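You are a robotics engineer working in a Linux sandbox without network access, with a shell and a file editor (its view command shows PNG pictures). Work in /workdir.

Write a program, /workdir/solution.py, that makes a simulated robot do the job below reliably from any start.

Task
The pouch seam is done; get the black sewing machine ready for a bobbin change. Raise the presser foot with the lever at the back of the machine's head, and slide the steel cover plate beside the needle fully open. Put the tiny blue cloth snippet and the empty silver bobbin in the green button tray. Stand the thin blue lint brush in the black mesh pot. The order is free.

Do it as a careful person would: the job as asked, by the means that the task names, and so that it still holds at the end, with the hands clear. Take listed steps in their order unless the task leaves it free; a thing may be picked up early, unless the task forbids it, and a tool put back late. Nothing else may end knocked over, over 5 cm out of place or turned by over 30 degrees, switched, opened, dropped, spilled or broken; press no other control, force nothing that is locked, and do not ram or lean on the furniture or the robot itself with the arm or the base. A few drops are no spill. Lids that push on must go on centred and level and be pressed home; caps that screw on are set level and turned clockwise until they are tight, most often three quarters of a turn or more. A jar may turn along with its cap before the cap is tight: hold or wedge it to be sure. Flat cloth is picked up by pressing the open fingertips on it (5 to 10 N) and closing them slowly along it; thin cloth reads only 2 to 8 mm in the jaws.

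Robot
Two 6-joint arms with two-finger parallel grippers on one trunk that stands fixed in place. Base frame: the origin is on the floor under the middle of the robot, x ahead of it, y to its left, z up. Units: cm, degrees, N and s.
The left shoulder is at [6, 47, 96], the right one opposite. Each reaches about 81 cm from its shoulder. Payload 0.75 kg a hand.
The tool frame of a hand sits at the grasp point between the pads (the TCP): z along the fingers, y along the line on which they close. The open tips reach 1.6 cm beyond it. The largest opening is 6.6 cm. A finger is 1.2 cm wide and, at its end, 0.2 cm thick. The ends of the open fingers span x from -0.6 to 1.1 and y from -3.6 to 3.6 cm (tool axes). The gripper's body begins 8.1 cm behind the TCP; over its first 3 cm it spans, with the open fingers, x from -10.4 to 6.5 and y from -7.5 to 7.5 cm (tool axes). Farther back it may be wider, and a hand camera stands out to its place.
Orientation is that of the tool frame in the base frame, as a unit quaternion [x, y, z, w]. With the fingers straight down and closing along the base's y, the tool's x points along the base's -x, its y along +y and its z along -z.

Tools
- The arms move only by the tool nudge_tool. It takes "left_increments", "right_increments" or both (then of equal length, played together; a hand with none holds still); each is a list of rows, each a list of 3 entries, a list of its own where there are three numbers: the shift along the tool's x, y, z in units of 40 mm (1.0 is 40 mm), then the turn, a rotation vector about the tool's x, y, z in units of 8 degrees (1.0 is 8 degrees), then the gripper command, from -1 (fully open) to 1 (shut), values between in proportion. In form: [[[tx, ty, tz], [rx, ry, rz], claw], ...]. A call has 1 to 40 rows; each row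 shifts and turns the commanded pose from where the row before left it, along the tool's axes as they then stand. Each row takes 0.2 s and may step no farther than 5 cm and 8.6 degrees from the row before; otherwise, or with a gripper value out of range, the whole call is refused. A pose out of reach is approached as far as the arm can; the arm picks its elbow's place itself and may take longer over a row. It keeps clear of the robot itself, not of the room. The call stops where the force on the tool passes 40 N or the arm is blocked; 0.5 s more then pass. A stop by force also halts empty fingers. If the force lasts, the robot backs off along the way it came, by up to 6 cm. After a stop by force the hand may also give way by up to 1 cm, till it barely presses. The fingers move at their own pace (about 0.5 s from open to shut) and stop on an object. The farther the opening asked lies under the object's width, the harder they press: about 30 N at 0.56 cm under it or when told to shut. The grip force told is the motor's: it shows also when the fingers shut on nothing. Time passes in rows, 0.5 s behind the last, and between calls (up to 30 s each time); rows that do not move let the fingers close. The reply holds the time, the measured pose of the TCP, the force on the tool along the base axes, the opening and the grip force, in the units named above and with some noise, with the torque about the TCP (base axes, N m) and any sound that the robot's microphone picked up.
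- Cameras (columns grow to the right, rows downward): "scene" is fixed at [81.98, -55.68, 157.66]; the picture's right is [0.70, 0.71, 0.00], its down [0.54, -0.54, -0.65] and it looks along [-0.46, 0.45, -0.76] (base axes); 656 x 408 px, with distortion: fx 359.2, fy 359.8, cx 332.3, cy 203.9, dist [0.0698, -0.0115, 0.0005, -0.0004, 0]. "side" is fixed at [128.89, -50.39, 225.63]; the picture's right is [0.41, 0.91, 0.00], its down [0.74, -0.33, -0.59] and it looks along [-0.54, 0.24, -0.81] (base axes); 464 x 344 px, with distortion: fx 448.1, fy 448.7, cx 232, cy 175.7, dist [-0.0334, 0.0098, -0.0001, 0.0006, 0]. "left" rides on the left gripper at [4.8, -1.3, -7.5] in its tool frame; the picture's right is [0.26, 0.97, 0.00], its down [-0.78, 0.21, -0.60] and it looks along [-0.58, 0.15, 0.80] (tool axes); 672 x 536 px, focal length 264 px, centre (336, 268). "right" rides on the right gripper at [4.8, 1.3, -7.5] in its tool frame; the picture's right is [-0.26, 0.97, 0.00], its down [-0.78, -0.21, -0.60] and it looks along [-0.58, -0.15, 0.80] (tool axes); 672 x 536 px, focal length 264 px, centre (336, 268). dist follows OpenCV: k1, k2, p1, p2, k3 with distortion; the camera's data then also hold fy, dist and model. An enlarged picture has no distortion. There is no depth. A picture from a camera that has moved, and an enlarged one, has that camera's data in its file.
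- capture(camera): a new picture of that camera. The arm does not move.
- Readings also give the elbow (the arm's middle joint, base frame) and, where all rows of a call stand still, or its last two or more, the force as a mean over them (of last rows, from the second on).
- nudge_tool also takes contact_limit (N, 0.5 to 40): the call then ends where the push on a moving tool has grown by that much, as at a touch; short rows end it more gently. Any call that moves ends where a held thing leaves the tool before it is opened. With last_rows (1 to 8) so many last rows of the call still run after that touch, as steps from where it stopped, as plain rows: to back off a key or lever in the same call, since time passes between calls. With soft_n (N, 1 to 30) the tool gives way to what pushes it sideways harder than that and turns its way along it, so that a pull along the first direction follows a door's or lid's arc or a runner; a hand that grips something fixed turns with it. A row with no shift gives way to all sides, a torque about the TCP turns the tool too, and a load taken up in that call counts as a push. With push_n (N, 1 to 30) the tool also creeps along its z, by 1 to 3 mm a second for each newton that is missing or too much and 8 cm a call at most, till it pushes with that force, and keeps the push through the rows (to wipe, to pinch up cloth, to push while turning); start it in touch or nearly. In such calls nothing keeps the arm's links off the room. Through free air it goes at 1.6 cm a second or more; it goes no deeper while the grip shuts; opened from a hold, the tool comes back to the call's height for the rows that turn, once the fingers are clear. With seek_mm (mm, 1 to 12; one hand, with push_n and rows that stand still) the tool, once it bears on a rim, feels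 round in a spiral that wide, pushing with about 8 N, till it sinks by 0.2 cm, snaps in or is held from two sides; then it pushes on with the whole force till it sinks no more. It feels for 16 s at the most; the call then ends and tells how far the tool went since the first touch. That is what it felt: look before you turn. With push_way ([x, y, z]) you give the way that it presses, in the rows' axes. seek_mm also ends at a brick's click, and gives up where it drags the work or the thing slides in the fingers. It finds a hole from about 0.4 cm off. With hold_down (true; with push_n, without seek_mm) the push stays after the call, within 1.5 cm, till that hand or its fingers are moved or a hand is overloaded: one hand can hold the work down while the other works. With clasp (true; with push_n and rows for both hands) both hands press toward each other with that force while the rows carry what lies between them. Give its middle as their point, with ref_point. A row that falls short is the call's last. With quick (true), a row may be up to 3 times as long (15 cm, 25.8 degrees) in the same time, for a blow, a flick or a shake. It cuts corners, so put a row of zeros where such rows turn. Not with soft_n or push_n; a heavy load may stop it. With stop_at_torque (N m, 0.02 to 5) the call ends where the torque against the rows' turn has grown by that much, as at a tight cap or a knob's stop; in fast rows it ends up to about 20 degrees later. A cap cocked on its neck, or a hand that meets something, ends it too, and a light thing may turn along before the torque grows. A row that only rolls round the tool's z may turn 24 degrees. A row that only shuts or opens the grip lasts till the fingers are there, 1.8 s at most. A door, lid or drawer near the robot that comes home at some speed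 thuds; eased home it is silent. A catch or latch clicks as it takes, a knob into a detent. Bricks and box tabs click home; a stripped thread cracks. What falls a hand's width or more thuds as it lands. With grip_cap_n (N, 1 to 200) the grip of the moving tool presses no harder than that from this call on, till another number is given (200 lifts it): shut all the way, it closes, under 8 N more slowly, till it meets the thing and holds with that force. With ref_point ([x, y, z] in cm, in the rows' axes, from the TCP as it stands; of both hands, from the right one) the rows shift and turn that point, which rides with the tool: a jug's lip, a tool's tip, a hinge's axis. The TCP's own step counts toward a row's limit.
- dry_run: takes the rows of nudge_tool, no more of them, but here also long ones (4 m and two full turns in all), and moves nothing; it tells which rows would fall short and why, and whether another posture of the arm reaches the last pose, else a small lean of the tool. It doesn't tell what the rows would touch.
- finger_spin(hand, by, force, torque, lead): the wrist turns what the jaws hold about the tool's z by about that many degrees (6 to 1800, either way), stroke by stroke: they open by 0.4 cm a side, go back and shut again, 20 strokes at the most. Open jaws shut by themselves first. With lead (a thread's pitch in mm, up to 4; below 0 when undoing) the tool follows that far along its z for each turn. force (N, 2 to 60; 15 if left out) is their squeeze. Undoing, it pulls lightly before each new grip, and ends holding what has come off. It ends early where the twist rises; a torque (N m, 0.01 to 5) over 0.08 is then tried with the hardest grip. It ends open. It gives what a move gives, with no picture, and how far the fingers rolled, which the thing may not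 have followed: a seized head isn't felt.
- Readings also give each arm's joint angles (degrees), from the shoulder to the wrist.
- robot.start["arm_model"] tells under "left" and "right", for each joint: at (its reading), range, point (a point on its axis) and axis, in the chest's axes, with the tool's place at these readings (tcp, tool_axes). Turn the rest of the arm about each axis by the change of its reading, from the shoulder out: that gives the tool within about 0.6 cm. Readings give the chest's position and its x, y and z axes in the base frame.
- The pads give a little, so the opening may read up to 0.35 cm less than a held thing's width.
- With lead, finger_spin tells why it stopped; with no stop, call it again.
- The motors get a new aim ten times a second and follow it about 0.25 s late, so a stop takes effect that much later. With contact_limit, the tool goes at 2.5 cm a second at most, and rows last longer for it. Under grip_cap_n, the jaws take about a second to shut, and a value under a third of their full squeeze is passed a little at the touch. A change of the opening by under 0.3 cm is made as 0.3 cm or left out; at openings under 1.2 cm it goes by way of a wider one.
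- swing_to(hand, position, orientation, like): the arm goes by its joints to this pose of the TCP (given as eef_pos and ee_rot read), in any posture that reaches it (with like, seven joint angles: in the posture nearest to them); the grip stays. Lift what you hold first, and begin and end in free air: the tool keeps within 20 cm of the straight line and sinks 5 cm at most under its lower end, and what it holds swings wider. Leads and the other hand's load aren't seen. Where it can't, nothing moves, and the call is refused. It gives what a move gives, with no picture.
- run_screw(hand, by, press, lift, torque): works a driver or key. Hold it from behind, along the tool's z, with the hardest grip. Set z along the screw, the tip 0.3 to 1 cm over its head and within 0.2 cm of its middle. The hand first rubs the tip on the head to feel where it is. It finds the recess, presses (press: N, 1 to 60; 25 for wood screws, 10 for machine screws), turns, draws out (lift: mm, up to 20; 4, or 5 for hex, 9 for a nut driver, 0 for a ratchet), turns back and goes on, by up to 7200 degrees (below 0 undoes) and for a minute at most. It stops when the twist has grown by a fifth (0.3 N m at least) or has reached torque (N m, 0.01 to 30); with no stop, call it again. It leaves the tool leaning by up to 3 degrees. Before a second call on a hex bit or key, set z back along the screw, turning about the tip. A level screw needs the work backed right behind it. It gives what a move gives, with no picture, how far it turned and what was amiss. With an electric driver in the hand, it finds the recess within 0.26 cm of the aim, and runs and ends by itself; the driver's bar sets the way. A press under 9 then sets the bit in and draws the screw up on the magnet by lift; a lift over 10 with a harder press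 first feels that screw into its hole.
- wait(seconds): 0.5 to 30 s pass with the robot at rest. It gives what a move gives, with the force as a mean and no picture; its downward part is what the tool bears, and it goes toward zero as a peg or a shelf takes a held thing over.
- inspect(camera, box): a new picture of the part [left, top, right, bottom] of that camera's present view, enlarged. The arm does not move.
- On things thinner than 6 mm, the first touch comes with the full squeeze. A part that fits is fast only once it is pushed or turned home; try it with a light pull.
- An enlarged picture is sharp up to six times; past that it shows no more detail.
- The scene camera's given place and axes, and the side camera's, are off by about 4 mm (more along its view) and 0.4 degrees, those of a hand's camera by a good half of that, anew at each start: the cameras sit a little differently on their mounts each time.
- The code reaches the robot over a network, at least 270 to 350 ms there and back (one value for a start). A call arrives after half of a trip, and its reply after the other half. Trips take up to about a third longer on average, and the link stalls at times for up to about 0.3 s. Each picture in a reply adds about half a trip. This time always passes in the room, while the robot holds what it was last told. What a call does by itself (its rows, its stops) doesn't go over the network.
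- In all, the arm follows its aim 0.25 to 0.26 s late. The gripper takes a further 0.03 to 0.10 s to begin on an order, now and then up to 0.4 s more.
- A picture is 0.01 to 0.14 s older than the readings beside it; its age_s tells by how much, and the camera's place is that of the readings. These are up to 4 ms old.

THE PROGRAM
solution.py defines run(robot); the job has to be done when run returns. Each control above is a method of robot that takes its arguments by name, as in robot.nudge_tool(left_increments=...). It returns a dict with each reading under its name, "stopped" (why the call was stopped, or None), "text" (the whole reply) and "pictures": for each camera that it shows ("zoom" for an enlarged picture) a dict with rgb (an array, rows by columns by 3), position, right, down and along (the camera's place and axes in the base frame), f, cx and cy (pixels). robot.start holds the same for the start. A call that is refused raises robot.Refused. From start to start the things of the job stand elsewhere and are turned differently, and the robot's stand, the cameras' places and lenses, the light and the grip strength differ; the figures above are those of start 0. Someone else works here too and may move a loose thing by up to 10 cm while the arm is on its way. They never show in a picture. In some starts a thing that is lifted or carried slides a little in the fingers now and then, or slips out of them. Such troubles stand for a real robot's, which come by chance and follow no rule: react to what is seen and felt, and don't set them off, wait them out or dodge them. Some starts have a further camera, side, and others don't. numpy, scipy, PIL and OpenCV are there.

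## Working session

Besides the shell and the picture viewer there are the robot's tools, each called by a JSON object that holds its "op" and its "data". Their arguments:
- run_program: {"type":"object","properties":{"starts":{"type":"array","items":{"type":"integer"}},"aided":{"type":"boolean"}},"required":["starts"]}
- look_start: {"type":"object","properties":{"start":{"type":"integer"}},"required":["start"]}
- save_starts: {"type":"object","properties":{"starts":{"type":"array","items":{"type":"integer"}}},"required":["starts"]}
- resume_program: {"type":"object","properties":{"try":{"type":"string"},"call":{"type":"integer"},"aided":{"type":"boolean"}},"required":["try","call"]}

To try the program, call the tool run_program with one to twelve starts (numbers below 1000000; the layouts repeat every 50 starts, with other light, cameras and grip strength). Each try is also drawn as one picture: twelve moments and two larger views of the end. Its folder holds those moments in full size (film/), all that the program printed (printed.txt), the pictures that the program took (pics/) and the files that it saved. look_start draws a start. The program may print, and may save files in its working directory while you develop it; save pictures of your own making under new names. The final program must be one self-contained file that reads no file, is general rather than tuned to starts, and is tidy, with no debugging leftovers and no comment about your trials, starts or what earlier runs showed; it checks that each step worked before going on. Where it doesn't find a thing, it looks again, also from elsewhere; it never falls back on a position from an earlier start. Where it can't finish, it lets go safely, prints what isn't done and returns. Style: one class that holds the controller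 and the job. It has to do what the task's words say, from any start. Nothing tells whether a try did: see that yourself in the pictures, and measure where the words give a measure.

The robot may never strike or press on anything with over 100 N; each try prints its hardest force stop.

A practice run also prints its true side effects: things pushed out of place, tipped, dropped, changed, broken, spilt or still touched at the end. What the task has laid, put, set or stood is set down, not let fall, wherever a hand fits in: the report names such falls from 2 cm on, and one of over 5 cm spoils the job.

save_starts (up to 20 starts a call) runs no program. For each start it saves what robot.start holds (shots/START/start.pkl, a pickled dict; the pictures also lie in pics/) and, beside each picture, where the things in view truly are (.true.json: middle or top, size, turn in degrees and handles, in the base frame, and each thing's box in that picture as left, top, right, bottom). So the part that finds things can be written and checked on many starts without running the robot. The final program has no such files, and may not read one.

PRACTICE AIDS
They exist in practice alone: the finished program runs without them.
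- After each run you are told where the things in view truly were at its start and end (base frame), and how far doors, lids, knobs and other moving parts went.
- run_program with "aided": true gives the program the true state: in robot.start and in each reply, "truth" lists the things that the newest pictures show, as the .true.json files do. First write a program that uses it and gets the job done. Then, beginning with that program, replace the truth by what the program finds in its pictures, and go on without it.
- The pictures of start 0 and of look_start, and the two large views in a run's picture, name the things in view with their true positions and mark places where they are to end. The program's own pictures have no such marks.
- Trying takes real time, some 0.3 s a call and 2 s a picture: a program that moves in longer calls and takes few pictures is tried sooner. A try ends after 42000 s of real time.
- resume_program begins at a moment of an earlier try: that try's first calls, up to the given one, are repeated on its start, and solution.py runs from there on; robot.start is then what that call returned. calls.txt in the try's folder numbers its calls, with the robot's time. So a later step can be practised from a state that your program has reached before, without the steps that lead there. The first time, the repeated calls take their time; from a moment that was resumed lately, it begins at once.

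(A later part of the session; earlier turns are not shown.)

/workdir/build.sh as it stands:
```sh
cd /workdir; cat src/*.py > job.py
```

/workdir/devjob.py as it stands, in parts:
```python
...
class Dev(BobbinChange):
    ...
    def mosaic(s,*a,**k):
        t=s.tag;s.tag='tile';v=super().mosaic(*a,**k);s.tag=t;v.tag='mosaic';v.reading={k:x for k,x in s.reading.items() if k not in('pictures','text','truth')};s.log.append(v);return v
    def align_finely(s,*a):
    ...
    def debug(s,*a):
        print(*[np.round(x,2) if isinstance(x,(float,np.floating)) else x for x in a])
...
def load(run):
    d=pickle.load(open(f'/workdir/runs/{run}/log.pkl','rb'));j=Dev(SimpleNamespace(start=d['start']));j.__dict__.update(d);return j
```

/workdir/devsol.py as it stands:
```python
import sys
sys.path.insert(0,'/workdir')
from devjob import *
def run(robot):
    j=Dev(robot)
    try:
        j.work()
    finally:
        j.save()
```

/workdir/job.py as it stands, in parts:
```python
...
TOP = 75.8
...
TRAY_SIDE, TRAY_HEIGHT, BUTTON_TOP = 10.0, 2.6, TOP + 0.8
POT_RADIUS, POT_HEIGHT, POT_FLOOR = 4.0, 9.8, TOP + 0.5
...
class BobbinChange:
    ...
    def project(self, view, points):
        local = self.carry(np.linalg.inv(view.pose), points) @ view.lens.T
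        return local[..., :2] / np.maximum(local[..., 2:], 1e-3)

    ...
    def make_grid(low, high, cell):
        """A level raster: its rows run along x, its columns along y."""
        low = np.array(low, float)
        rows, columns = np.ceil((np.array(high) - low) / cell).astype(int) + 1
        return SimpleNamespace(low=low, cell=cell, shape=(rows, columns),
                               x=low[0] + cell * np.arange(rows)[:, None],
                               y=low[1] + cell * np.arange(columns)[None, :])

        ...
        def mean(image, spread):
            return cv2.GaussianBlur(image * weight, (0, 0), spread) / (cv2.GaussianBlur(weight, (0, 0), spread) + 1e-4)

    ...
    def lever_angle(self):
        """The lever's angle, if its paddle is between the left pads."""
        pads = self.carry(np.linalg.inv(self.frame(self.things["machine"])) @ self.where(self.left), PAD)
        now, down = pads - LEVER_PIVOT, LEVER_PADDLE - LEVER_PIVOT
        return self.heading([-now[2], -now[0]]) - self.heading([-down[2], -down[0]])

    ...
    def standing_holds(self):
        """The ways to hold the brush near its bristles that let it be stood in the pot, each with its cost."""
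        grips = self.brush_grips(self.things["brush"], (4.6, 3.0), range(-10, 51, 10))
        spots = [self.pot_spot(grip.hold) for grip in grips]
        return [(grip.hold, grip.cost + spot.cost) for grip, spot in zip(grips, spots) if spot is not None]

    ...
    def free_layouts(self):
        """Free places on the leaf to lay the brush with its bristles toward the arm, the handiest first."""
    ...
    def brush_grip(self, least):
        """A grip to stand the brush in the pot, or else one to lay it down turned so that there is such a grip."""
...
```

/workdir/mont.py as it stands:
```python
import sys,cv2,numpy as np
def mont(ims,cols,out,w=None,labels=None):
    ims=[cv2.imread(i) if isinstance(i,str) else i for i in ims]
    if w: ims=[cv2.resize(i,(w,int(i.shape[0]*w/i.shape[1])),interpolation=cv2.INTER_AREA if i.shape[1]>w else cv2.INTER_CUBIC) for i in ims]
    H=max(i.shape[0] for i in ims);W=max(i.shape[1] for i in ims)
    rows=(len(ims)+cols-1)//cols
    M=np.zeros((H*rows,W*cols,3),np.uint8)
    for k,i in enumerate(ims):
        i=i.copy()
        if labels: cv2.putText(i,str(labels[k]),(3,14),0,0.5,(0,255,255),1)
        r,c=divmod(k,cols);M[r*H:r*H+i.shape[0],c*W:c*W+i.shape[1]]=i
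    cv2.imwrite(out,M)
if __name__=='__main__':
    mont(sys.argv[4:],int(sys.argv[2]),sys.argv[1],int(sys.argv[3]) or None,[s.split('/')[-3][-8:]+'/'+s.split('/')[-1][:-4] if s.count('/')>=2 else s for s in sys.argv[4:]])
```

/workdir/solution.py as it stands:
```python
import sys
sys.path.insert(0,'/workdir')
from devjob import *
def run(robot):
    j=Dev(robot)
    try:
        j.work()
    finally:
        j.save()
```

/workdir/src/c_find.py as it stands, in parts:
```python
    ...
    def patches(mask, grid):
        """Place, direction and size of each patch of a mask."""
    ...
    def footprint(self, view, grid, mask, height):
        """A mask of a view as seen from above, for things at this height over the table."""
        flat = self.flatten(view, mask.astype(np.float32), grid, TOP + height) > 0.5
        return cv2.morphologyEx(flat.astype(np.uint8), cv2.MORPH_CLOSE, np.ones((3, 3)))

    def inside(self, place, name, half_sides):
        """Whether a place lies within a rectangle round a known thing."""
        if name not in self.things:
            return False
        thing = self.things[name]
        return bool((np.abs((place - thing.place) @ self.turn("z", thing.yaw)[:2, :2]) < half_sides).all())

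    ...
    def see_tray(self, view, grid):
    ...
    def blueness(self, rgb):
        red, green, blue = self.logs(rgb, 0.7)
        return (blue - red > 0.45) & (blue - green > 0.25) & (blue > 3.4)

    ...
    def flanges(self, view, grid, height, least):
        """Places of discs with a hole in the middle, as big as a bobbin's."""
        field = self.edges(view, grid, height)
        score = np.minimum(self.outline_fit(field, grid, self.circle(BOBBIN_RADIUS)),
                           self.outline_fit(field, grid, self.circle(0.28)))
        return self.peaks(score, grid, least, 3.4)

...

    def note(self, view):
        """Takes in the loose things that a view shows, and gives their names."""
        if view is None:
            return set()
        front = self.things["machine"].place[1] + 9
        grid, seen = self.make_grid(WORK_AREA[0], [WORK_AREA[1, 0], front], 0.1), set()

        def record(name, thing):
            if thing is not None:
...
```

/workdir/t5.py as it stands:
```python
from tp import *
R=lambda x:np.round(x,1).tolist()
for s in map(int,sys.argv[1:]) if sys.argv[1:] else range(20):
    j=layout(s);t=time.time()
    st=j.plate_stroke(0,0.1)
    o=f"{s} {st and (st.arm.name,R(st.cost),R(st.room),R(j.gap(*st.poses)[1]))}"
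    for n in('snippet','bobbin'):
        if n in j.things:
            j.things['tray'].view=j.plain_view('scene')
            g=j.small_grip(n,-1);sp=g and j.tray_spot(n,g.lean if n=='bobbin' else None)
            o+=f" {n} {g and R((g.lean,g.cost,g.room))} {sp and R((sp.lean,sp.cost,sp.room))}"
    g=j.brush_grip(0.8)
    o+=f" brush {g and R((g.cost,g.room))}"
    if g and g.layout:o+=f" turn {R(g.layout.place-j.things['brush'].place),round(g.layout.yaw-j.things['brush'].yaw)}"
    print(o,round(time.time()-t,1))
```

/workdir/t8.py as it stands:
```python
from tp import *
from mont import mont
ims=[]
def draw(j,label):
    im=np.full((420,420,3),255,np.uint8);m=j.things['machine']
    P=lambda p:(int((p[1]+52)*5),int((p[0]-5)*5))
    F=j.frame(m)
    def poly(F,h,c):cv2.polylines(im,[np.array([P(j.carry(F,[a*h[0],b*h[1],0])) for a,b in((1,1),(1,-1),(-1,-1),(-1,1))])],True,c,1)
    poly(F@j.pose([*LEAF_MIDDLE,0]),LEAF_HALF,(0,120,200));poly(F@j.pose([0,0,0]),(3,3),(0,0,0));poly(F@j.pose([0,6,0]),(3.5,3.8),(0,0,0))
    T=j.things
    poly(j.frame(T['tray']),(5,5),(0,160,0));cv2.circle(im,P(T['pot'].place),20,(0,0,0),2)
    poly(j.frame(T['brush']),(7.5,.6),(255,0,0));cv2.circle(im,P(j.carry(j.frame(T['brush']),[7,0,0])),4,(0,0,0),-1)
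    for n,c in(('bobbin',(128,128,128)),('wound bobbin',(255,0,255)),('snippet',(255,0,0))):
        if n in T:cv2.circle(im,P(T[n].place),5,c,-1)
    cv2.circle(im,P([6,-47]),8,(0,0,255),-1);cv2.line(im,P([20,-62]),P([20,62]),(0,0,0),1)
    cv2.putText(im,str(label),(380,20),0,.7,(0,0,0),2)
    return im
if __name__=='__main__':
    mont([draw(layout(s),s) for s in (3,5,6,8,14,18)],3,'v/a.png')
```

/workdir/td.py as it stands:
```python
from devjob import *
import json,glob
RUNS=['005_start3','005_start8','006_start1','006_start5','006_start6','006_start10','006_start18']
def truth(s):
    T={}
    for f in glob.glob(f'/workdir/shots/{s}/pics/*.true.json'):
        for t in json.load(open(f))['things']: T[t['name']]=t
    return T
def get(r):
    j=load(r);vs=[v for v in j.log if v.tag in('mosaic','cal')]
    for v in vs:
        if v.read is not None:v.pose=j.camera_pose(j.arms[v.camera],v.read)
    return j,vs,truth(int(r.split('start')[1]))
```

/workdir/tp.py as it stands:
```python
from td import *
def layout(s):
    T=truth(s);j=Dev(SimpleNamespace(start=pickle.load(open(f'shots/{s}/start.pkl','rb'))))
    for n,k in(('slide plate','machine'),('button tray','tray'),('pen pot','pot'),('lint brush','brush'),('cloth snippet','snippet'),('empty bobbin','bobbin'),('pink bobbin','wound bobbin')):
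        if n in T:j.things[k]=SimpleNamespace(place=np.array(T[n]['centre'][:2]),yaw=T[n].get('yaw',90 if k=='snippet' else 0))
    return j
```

```bash
cd /workdir
head -12 runs/011_start7/printed.txt | cut -c1-400; head -12 runs/011_start0/printed.txt | cut -c1-300; python3 - <<'E'
from td import *
j=load('011_start7')
for m in j.moves:
    if m[4]['stopped']:
        print(m[0],len(m[1]),m[2],m[3]['clock'],m[3][m[0]+'_eef_pos'],m[4][m[0]+'_eef_pos'],m[4][m[0]+'_force'],m[4]['stopped'],m[4][m[0]+'_joint angles'])
print({k:(v.place,v.yaw) for k,v in j.things.items()})
print(j.brush_grip(0.8),len(j.standing_holds()),len(j.free_layouts()))
E
```

```text
{'machine': (array([40., 16.]), 0), 'tray': (array([51.27,  2.33]), 9), 'pot': (array([ 51.5, -31.9]), 0.0), 'brush': (array([ 53.4 , -12.22]), 315.9877586364746), 'snippet': (array([37.46, -2.6 ]), 92.29061007499695), 'wound bobbin': (array([ 34.4, -29.2]), 0.0), 'bobbin': (array([ 48.3, -20.5]), 0.0)}
  STOP stopped in row 3 (left hand): the force on the tool passed its limit at 40 N (the readings are from after the stop); the commanded pose is now the mea
== raise the presser foot True 160.1
stroke left 1.56 (np.float64(2.0156730740130087), np.float64(2.9879579310226774)) [ 0.2   0.54 -0.82] [0.51 0.66 0.55]
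above t 178.5 p [40.34 13.67 77.8 ] F [-12.6, 20.0, 4.6] w 0.0 25.4 q [ 56.  53.  66. -28.  83. -62.] 
press t 180.6 p [40.52 13.35 77.42] F [-11.4, 13.2, 17.1] w 0.0 26.1 q [ 56.  54.  66. -28.  83. -61.] 
drag t 182.6 p [40.77 11.39 77.43] F [5.6, -13.0, 16.0] w 0.0 25.9 q [ 56.  53.  66. -28.  77. -60.] 
drag t 184.2 p [40.76 10.44 77.47] F [10.0, -15.5, 16.0] w 0.0 25.9 q [ 57.  51.  69. -28.  72. -58.] 
drag t 186.6 p [40.69  8.67 77.47] F [12.5, -15.2, 16.0] w 0.0 26.0 q [ 57.  50.  70. -27.  68. -56.] 
drag t 188.1 p [40.69  8.5  77.5 ] F [12.7, -10.4, 18.0] w 0.0 26.0 q [ 57.  49.  71. -27.  66. -56.] 
drag t 189.6 p [40.39  8.2  77.51] F [-4.6, 18.8, 22.5] w 0.0 25.5 q [ 58.  50.  71. -27.  66. -56.] 
plate 2.550000294149014 5.15
{'machine': (array([45. ,  9.9]), 0), 'tray': (array([ 61.05, -14.2 ]), 3), 'pot': (array([ 61.1, -37.2]), 0.0), 'brush': (array([ 41.31, -24.23]), 250.34617614746094), 'snippet': (array([42.35, -8.55]), 90.0), 'wound bobbin': (array([ 39.1, -35.7]), 0.0), 'bobbin': (array([ 52.5, -23.8]), 0.0)}
== raise the presser foot True 167.6
stroke right 2.25 (np.float64(2.024515953794733), np.float64(2.6998159008520446)) [ 0.22  0.6  -0.77] [-0.94  0.34 -0.  ]
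above t 195.7 p [46.09  6.83 77.26] F [0.2, 0.5, 4.3] w 0.0 23.2 q [50. 58. 59. 29. 26. 46.] 
press t 197.7 p [46.31  7.12 77.22] F [-12.7, -15.6, 15.5] w 0.0 23.2 q [50. 59. 59. 30. 25. 45.] 
drag t 200.0 p [46.32  6.5  77.2 ] F [12.2, 17.2, 12.9] w 0.0 23.1 q [50. 58. 60. 29. 25. 45.] 
drag t 203.3 p [46.37  3.76 77.28] F [1.2, 6.3, 19.3] w 0.0 23.1 q [49. 55. 64. 23. 29. 49.] 
drag t 205.8 p [46.35  1.79 77.33] F [12.7, 18.3, 14.1] w 0.0 22.4 q [48. 53. 66. 22. 32. 49.] 
drag t 207.3 p [46.2   1.07 77.34] F [12.7, 18.7, 15.7] w 0.0 23.2 q [47. 53. 67. 21. 33. 50.] 
plate 2.5551274807158646 5.1000000000000005
== slide the cover plate open True 233.7
grip snippet 0 0.02 4.05 [42.34 -8.54]
left 3 {} 147.6 [31.12, 20.51, 89.2] [31.12, 20.48, 89.22] [2.9, 2.4, -2.7] stopped in row 3 (left hand): the force on the tool passed its limit at 40 N (the readings are from after the stop); the commanded pose is now the measured one [71.4, 7.8, 0.0, 135.5, -79.8, 51.3, 132.1]
{'machine': (array([40., 16.]), 0), 'tray': (array([51.34,  2.18]), 9), 'pot': (array([ 51.7, -31.8]), 0.0), 'brush': (array([ 53.39, -12.18]), 315.8951759338379), 'wound bobbin': (array([ 34.4, -29.2]), 0.0)}
None 21 318
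```

View /workdir/runs/011_start0/film.png

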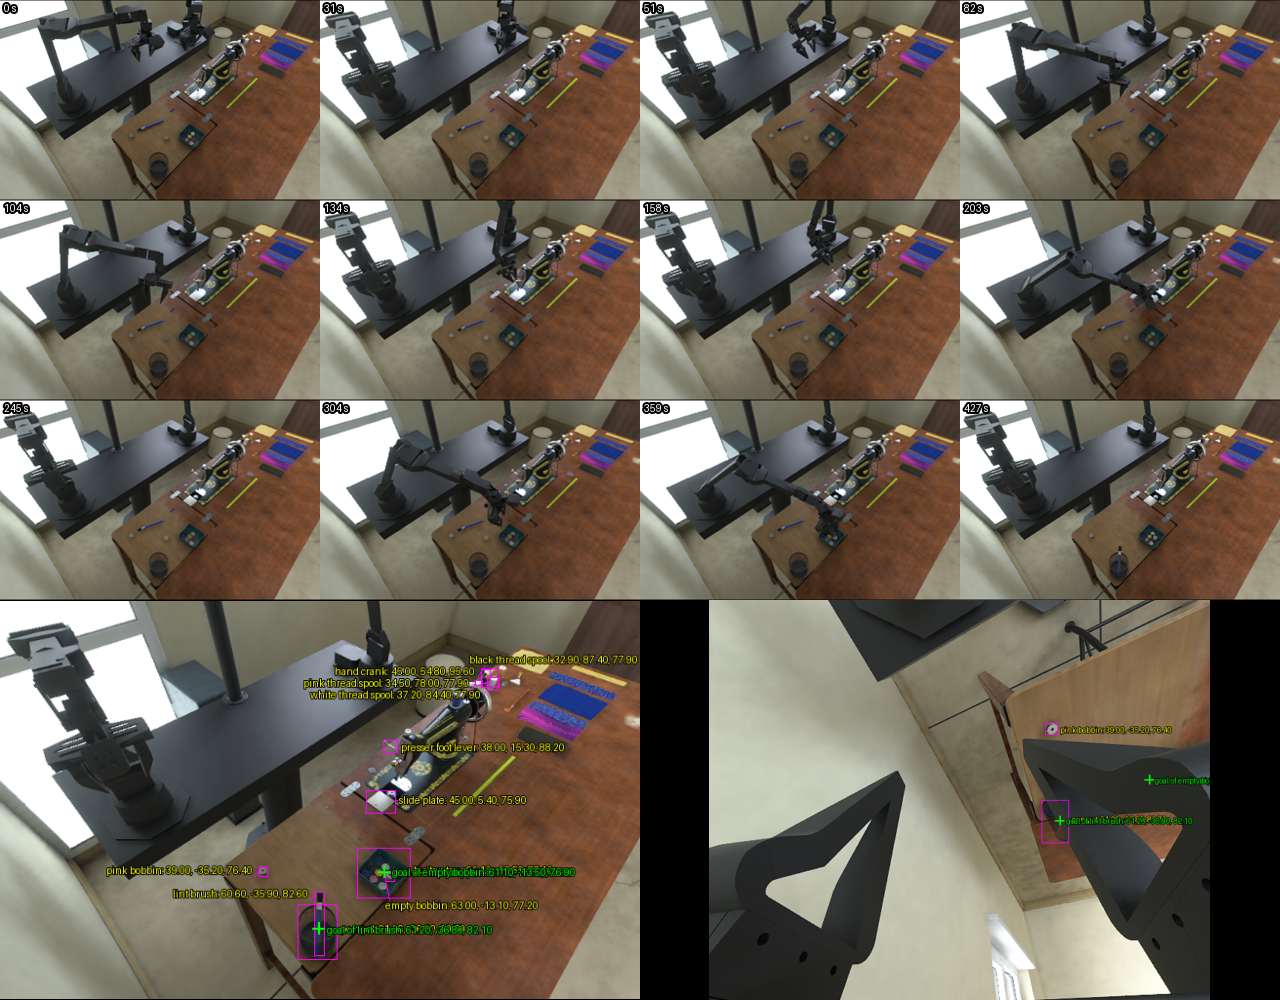

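```bash
cd /workdir; python3 - <<'E'
from tp import *
from mont import mont
D={}
for s in range(20):
    j=layout(s)
    for n,t in j.things.items():
        D.setdefault(n,[]).append((round(np.linalg.norm(t.place-[6,-47])),*np.round(t.place-j.things['machine'].place)))
for n,v in D.items():
    v=np.array(v);print(n,'dist',sorted(v[:,0].astype(int).tolist()),'x',v[:,1].min(),v[:,1].max(),'y',v[:,2].min(),v[:,2].max())
ims=[]
for r in('011_start0','011_start1','011_start7'):
    j=load(r);arm=j.left;o=[]
    for m in j.moves:
        if m[0]=='left' and 0.8<m[4]['left_gripper_width']<1.5:
            j.reading=m[4];o.append((round(j.lever_angle()),round(np.linalg.norm(m[4]['left_force']))))
    print(r,o)
    for v in j.log:
        if v.tag.startswith('after') and v.camera=='right':ims.append(v.rgb[...,::-1].copy())
print(len(ims))
mont(ims[:9],3,'v/a.png',520)
E
```

```text
machine dist [70, 70, 70, 70, 70, 71, 71, 71, 71, 71, 71, 71, 71, 71, 71, 74, 74, 76, 76, 76] x 0.0 0.0 y 0.0 0.0
tray dist [58, 61, 62, 62, 63, 64, 65, 66, 66, 66, 67, 67, 67, 67, 68, 68, 69, 70, 70, 71] x 4.0 17.0 y -33.0 -13.0
pot dist [35, 40, 42, 43, 44, 44, 46, 48, 48, 48, 50, 51, 52, 52, 55, 55, 56, 56, 57, 58] x -3.0 18.0 y -49.0 -41.0
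brush dist [38, 40, 41, 42, 42, 43, 43, 44, 45, 46, 46, 47, 49, 49, 51, 57, 57, 58, 58, 62] x -12.0 15.0 y -41.0 -20.0
snippet dist [53, 53, 53, 53, 53, 54, 54, 54, 54, 54, 54, 54, 54, 54, 54, 57, 57, 58, 58, 58] x -3.0 -3.0 y -18.0 -18.0
bobbin dist [45, 50, 50, 51, 52, 53, 54, 55, 57, 57, 58, 59, 60, 60, 60, 61, 61, 61, 62, 64] x 0.0 20.0 y -43.0 -22.0
wound bobbin dist [30, 30, 31, 31, 31, 31, 32, 33, 33, 35, 38] x -14.0 -6.0 y -50.0 -41.0
011_start0 [(0, 15), (9, 23), (22, 25), (35, 25), (47, 26), (57, 23), (64, 18), (77, 15), (84, 17), (84, 13), (79, 6)]
011_start1 [(2, 10), (12, 24), (24, 25), (35, 25), (46, 25), (58, 22), (75, 18), (81, 27), (81, 34), (80, 5)]
011_start7 [(0, 11), (10, 25), (22, 27), (35, 29), (48, 26), (61, 23), (73, 18), (78, 36), (79, 5), (80, 13)]
9
```

View /workdir/v/a.png

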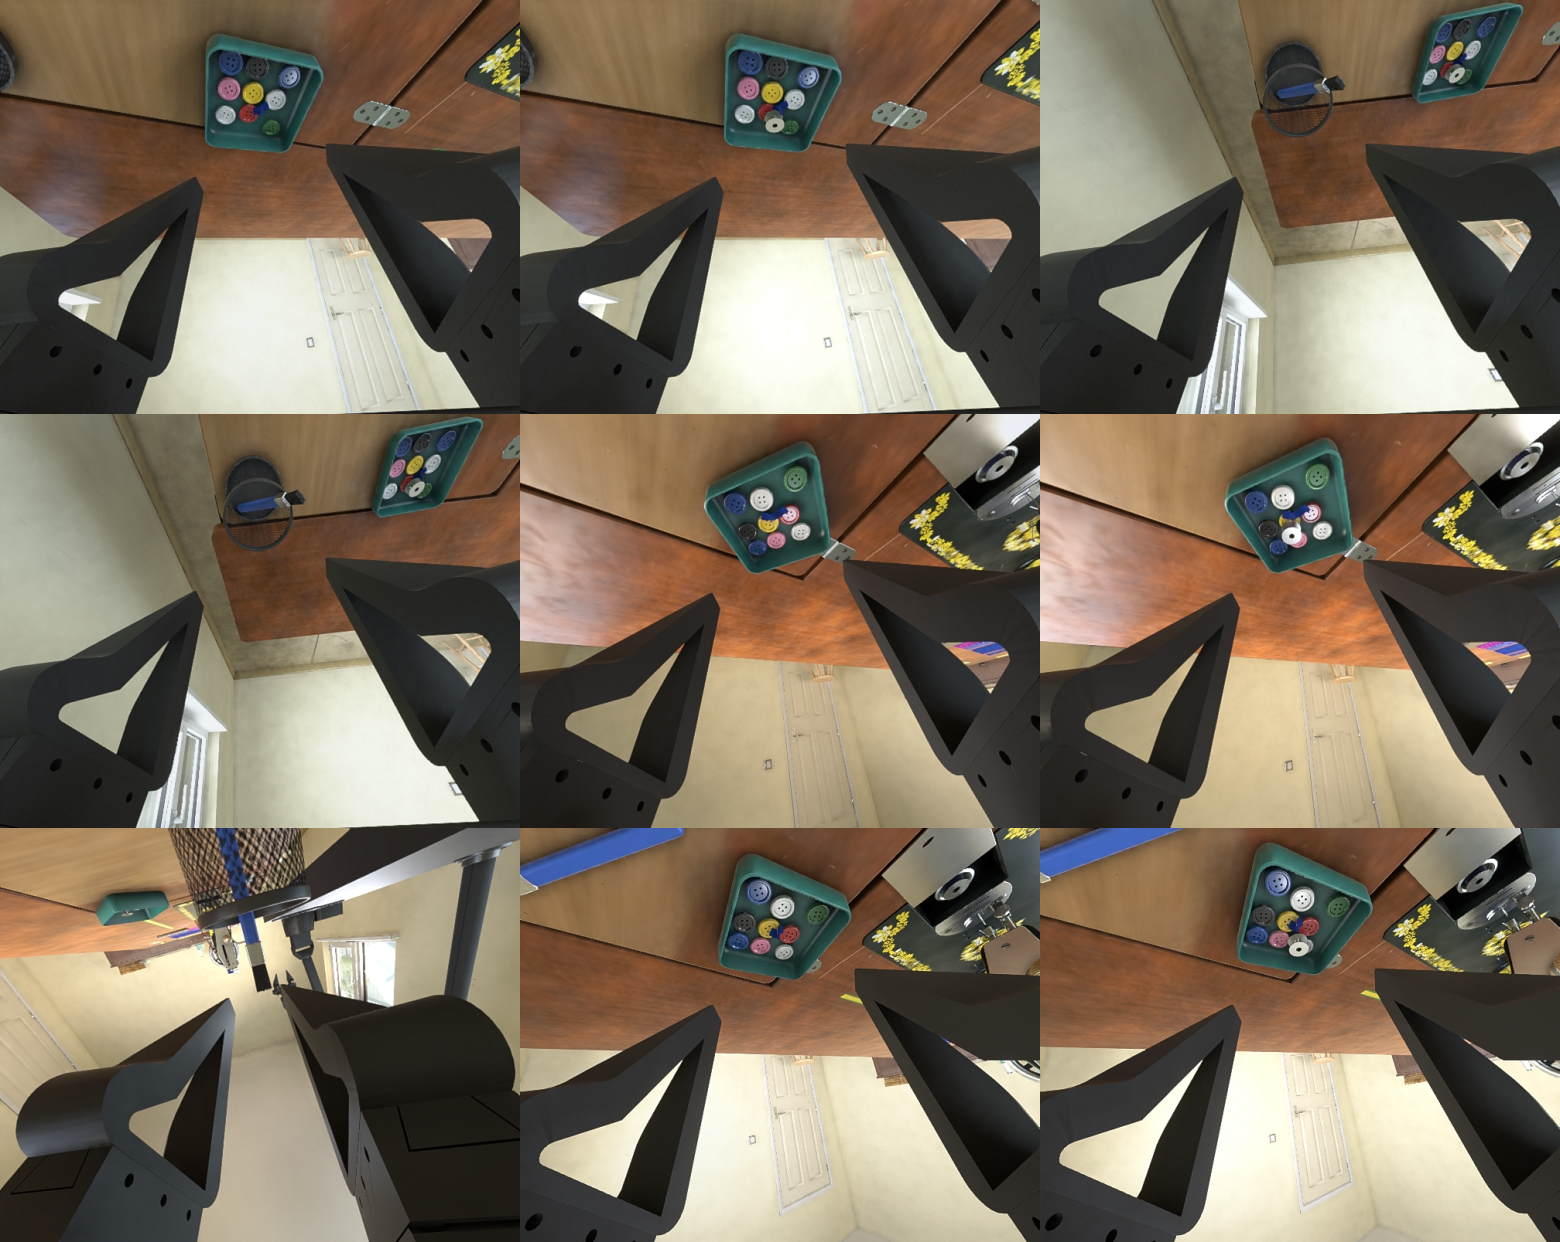

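```bash
cd /workdir; python3 - <<'E'
p='src/c_find.py';s=open(p).read()
s=s.replace('''    def note(self, view):''','''    def in_tray(self, name, before):
        """Whether the newest view of the tray shows the bobbin, or blue cloth that an earlier one lacks."""
        tray = self.things["tray"]
        grid, old_grid = (self.make_grid(seen.place - 7, seen.place + 7, 0.1) for seen in (tray, before))
        if name == "bobbin":
            places = [place for height in (0.6, 1.2) for place, _ in self.flanges(tray.view, grid, BUTTON_TOP + height, 0.5)]
        else:
            blue, old = (self.footprint(view, cells, self.blueness(view.rgb), BUTTON_TOP - TOP)[:140, :140]
                         for view, cells in ((tray.view, grid), (before.view, old_grid)))
            places = [patch.place for patch in self.patches(blue > cv2.dilate(old, np.ones((7, 7))), grid) if patch.area > 0.2]
        return any(self.inside(place, "tray", TRAY_SIDE / 2 - 0.4) for place in places)

    def in_pot(self, views):
        """Whether the views agree on a blue handle that rises from the pot's floor to its rim."""
        disc = np.array([cell for cell in itertools.product(np.arange(-3.6, 3.7, 0.4), repeat=2) if math.hypot(*cell) < 3.7])
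        rise = np.linspace(0.1, 0.95, 10)[:, None, None, None]
        places = self.things["pot"].place + (1 - rise) * disc[:, None] + rise * disc[None]
        lines = np.concatenate([places, np.broadcast_to(POT_FLOOR + rise * 8.5, places[..., :1].shape)], axis=-1)
        shares = []
        for view in views:
            blue = np.pad(cv2.dilate(self.blueness(view.rgb).astype(np.uint8), np.ones((5, 5))), 1)
            columns, rows = np.moveaxis(np.clip(self.project(view, lines) + 1.5, 0, np.array(blue.shape[::-1]) - 1).astype(int), -1, 0)
            shares.append(blue[rows, columns].mean(axis=0))
        self.debug("in pot", [share.max() for share in shares], np.min(shares, axis=0).max())
        return np.min(shares, axis=0).max() >= 0.5

    def note(self, view):''')
open(p,'w').write(s)
E
sh build.sh; python3 - <<'E'
from td import *
from mont import mont
for r in('011_start0','011_start1','011_start7'):
    j=load(r);tray=j.things['tray'];g=j.make_grid(tray.place-5,tray.place+5,.1)
    prev=None;print(r)
    for v in j.log:
        b=[t for t in v.truth or [] if t['name']=='lint brush' and t['centre'][2]>77]
        if b:print('  brush',v.camera,v.reading['clock'],b[0]['centre'],b[0]['yaw'],b[0]['tilt'],b[0]['foot_top_z'],v.held)
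    close=[v for v in j.log if v.camera=='right' and v.held is None and v.reading['right_gripper_width']>6 and np.linalg.norm(j.project(v,[*tray.place,77])-[330,150])<110 and v.reading['clock']>200]
    for v in close:
        t=j.see_tray(v,j.grid);t.view=v;j.things['tray']=t
        print('  ',v.tag,v.reading['clock'],[round(float(max([s for p,s in j.flanges(v,g,BUTTON_TOP+h,.1)],default=0)),2) for h in(.6,1.2)],prev and j.in_tray('snippet',prev))
        prev=t
    vs=[v for v in j.log if v.tag=='after brush']
    if vs:j.in_pot(vs)
E
```

```text
011_start0Traceback (most recent call last):
  File "<stdin>", line 7, in <module>
AttributeError: 'types.SimpleNamespace' object has no attribute 'truth'
```

```bash
cd /workdir; sed -i "s/v.tag='mosaic';/v.tag='mosaic';v.truth=s.truth;v.held=None;/" devjob.py; cat > t9.py <<'E'
from td import *
from mont import mont
for r in sys.argv[1:]:
    j=load(r);tray=j.things['tray'];g=j.make_grid(tray.place-5,tray.place+5,.1)
    prev=None;print(r)
    for v in j.log:
        b=[t for t in getattr(v,'truth',0) or [] if t['name']=='lint brush' and t['centre'][2]>77]
        if b:print('  brush',v.camera,v.reading['clock'],b[0]['centre'],b[0]['yaw'],b[0]['tilt'],b[0]['foot_top_z'],v.held)
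    close=[v for v in j.log if v.camera=='right' and v.held is None and v.reading['right_gripper_width']>6 and np.linalg.norm(j.project(v,[*tray.place,77])-[330,150])<110 and v.reading['clock']>200]
    for v in close:
        t=j.see_tray(v,j.grid);t.view=v;j.things['tray']=t
        print('  ',v.tag,v.reading['clock'],[round(float(max([s for p,s in j.flanges(v,g,BUTTON_TOP+h,.1)],default=0)),2) for h in(.6,1.2)],prev and j.in_tray('snippet',prev))
        prev=t
    vs=[v for v in j.log if v.tag=='after brush']
    if vs:j.in_pot(vs)
E
python3 t9.py 011_start0 011_start1 011_start7
```

```text
011_start0
  brush scene 396.2 [61.5, -37.1, 95.8] 129.0 95 [88.3, 103.3] brush
  brush right 396.2 [61.5, -37.1, 95.8] 129.0 95 [88.3, 103.3] brush
  brush scene 401.3 [61.7, -37.2, 84.4] 129.0 95 [76.9, 91.9] brush
  brush right 401.3 [61.7, -37.2, 84.4] 130.0 95 [76.9, 91.9] brush
  brush right 416.5 [60.6, -35.9, 82.6] 130.0 124 [76.2, 89.1] None
  brush scene 416.5 [60.6, -35.9, 82.6] 130.0 124 [76.2, 89.1] None
  brush right 416.5 [60.6, -35.9, 82.6] 130.0 124 [76.2, 89.1] None
    252.2 [0.38, 0.4] None
   after snippet 301.2 [0.35, 0.37] True
    304.2 [0.41, 0.37] False
    323.2 [0.4, 0.46] False
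    327.1 [0.4, 0.38] True
   after bobbin 361.8 [0.91, 0.91] True
in pot [np.float64(1.0), np.float64(1.0), np.float64(1.0)] 1.0
011_start1
  brush scene 358.9 [37.9, -31.5, 94.7] -14.0 90 [87.2, 102.2] brush
  brush right 358.9 [37.9, -31.5, 94.7] -13.0 90 [87.2, 102.2] brush
  brush scene 363.9 [37.9, -31.4, 83.7] 47.0 90 [76.2, 91.2] brush
  brush right 363.9 [37.9, -31.4, 83.7] 50.0 90 [76.2, 91.2] brush
  brush scene 369.5 [37.9, -31.4, 83.7] -3.0 90 [76.2, 91.2] None
  brush right 369.5 [37.9, -31.4, 83.7] -3.0 90 [76.2, 91.2] None
    222.8 [0.31, 0.31] None
   after snippet 268.5 [0.4, 0.4] True
    271.4 [0.39, 0.4] False
   after bobbin 315.2 [0.84, 0.85] False
in pot [np.float64(1.0), np.float64(0.7)] 0.5
011_start7
    221.1 [0.42, 0.45] None
   after snippet 262.9 [0.36, 0.35] True
    266.1 [0.34, 0.37] False
   after bobbin 305.7 [0.91, 0.93] False
```

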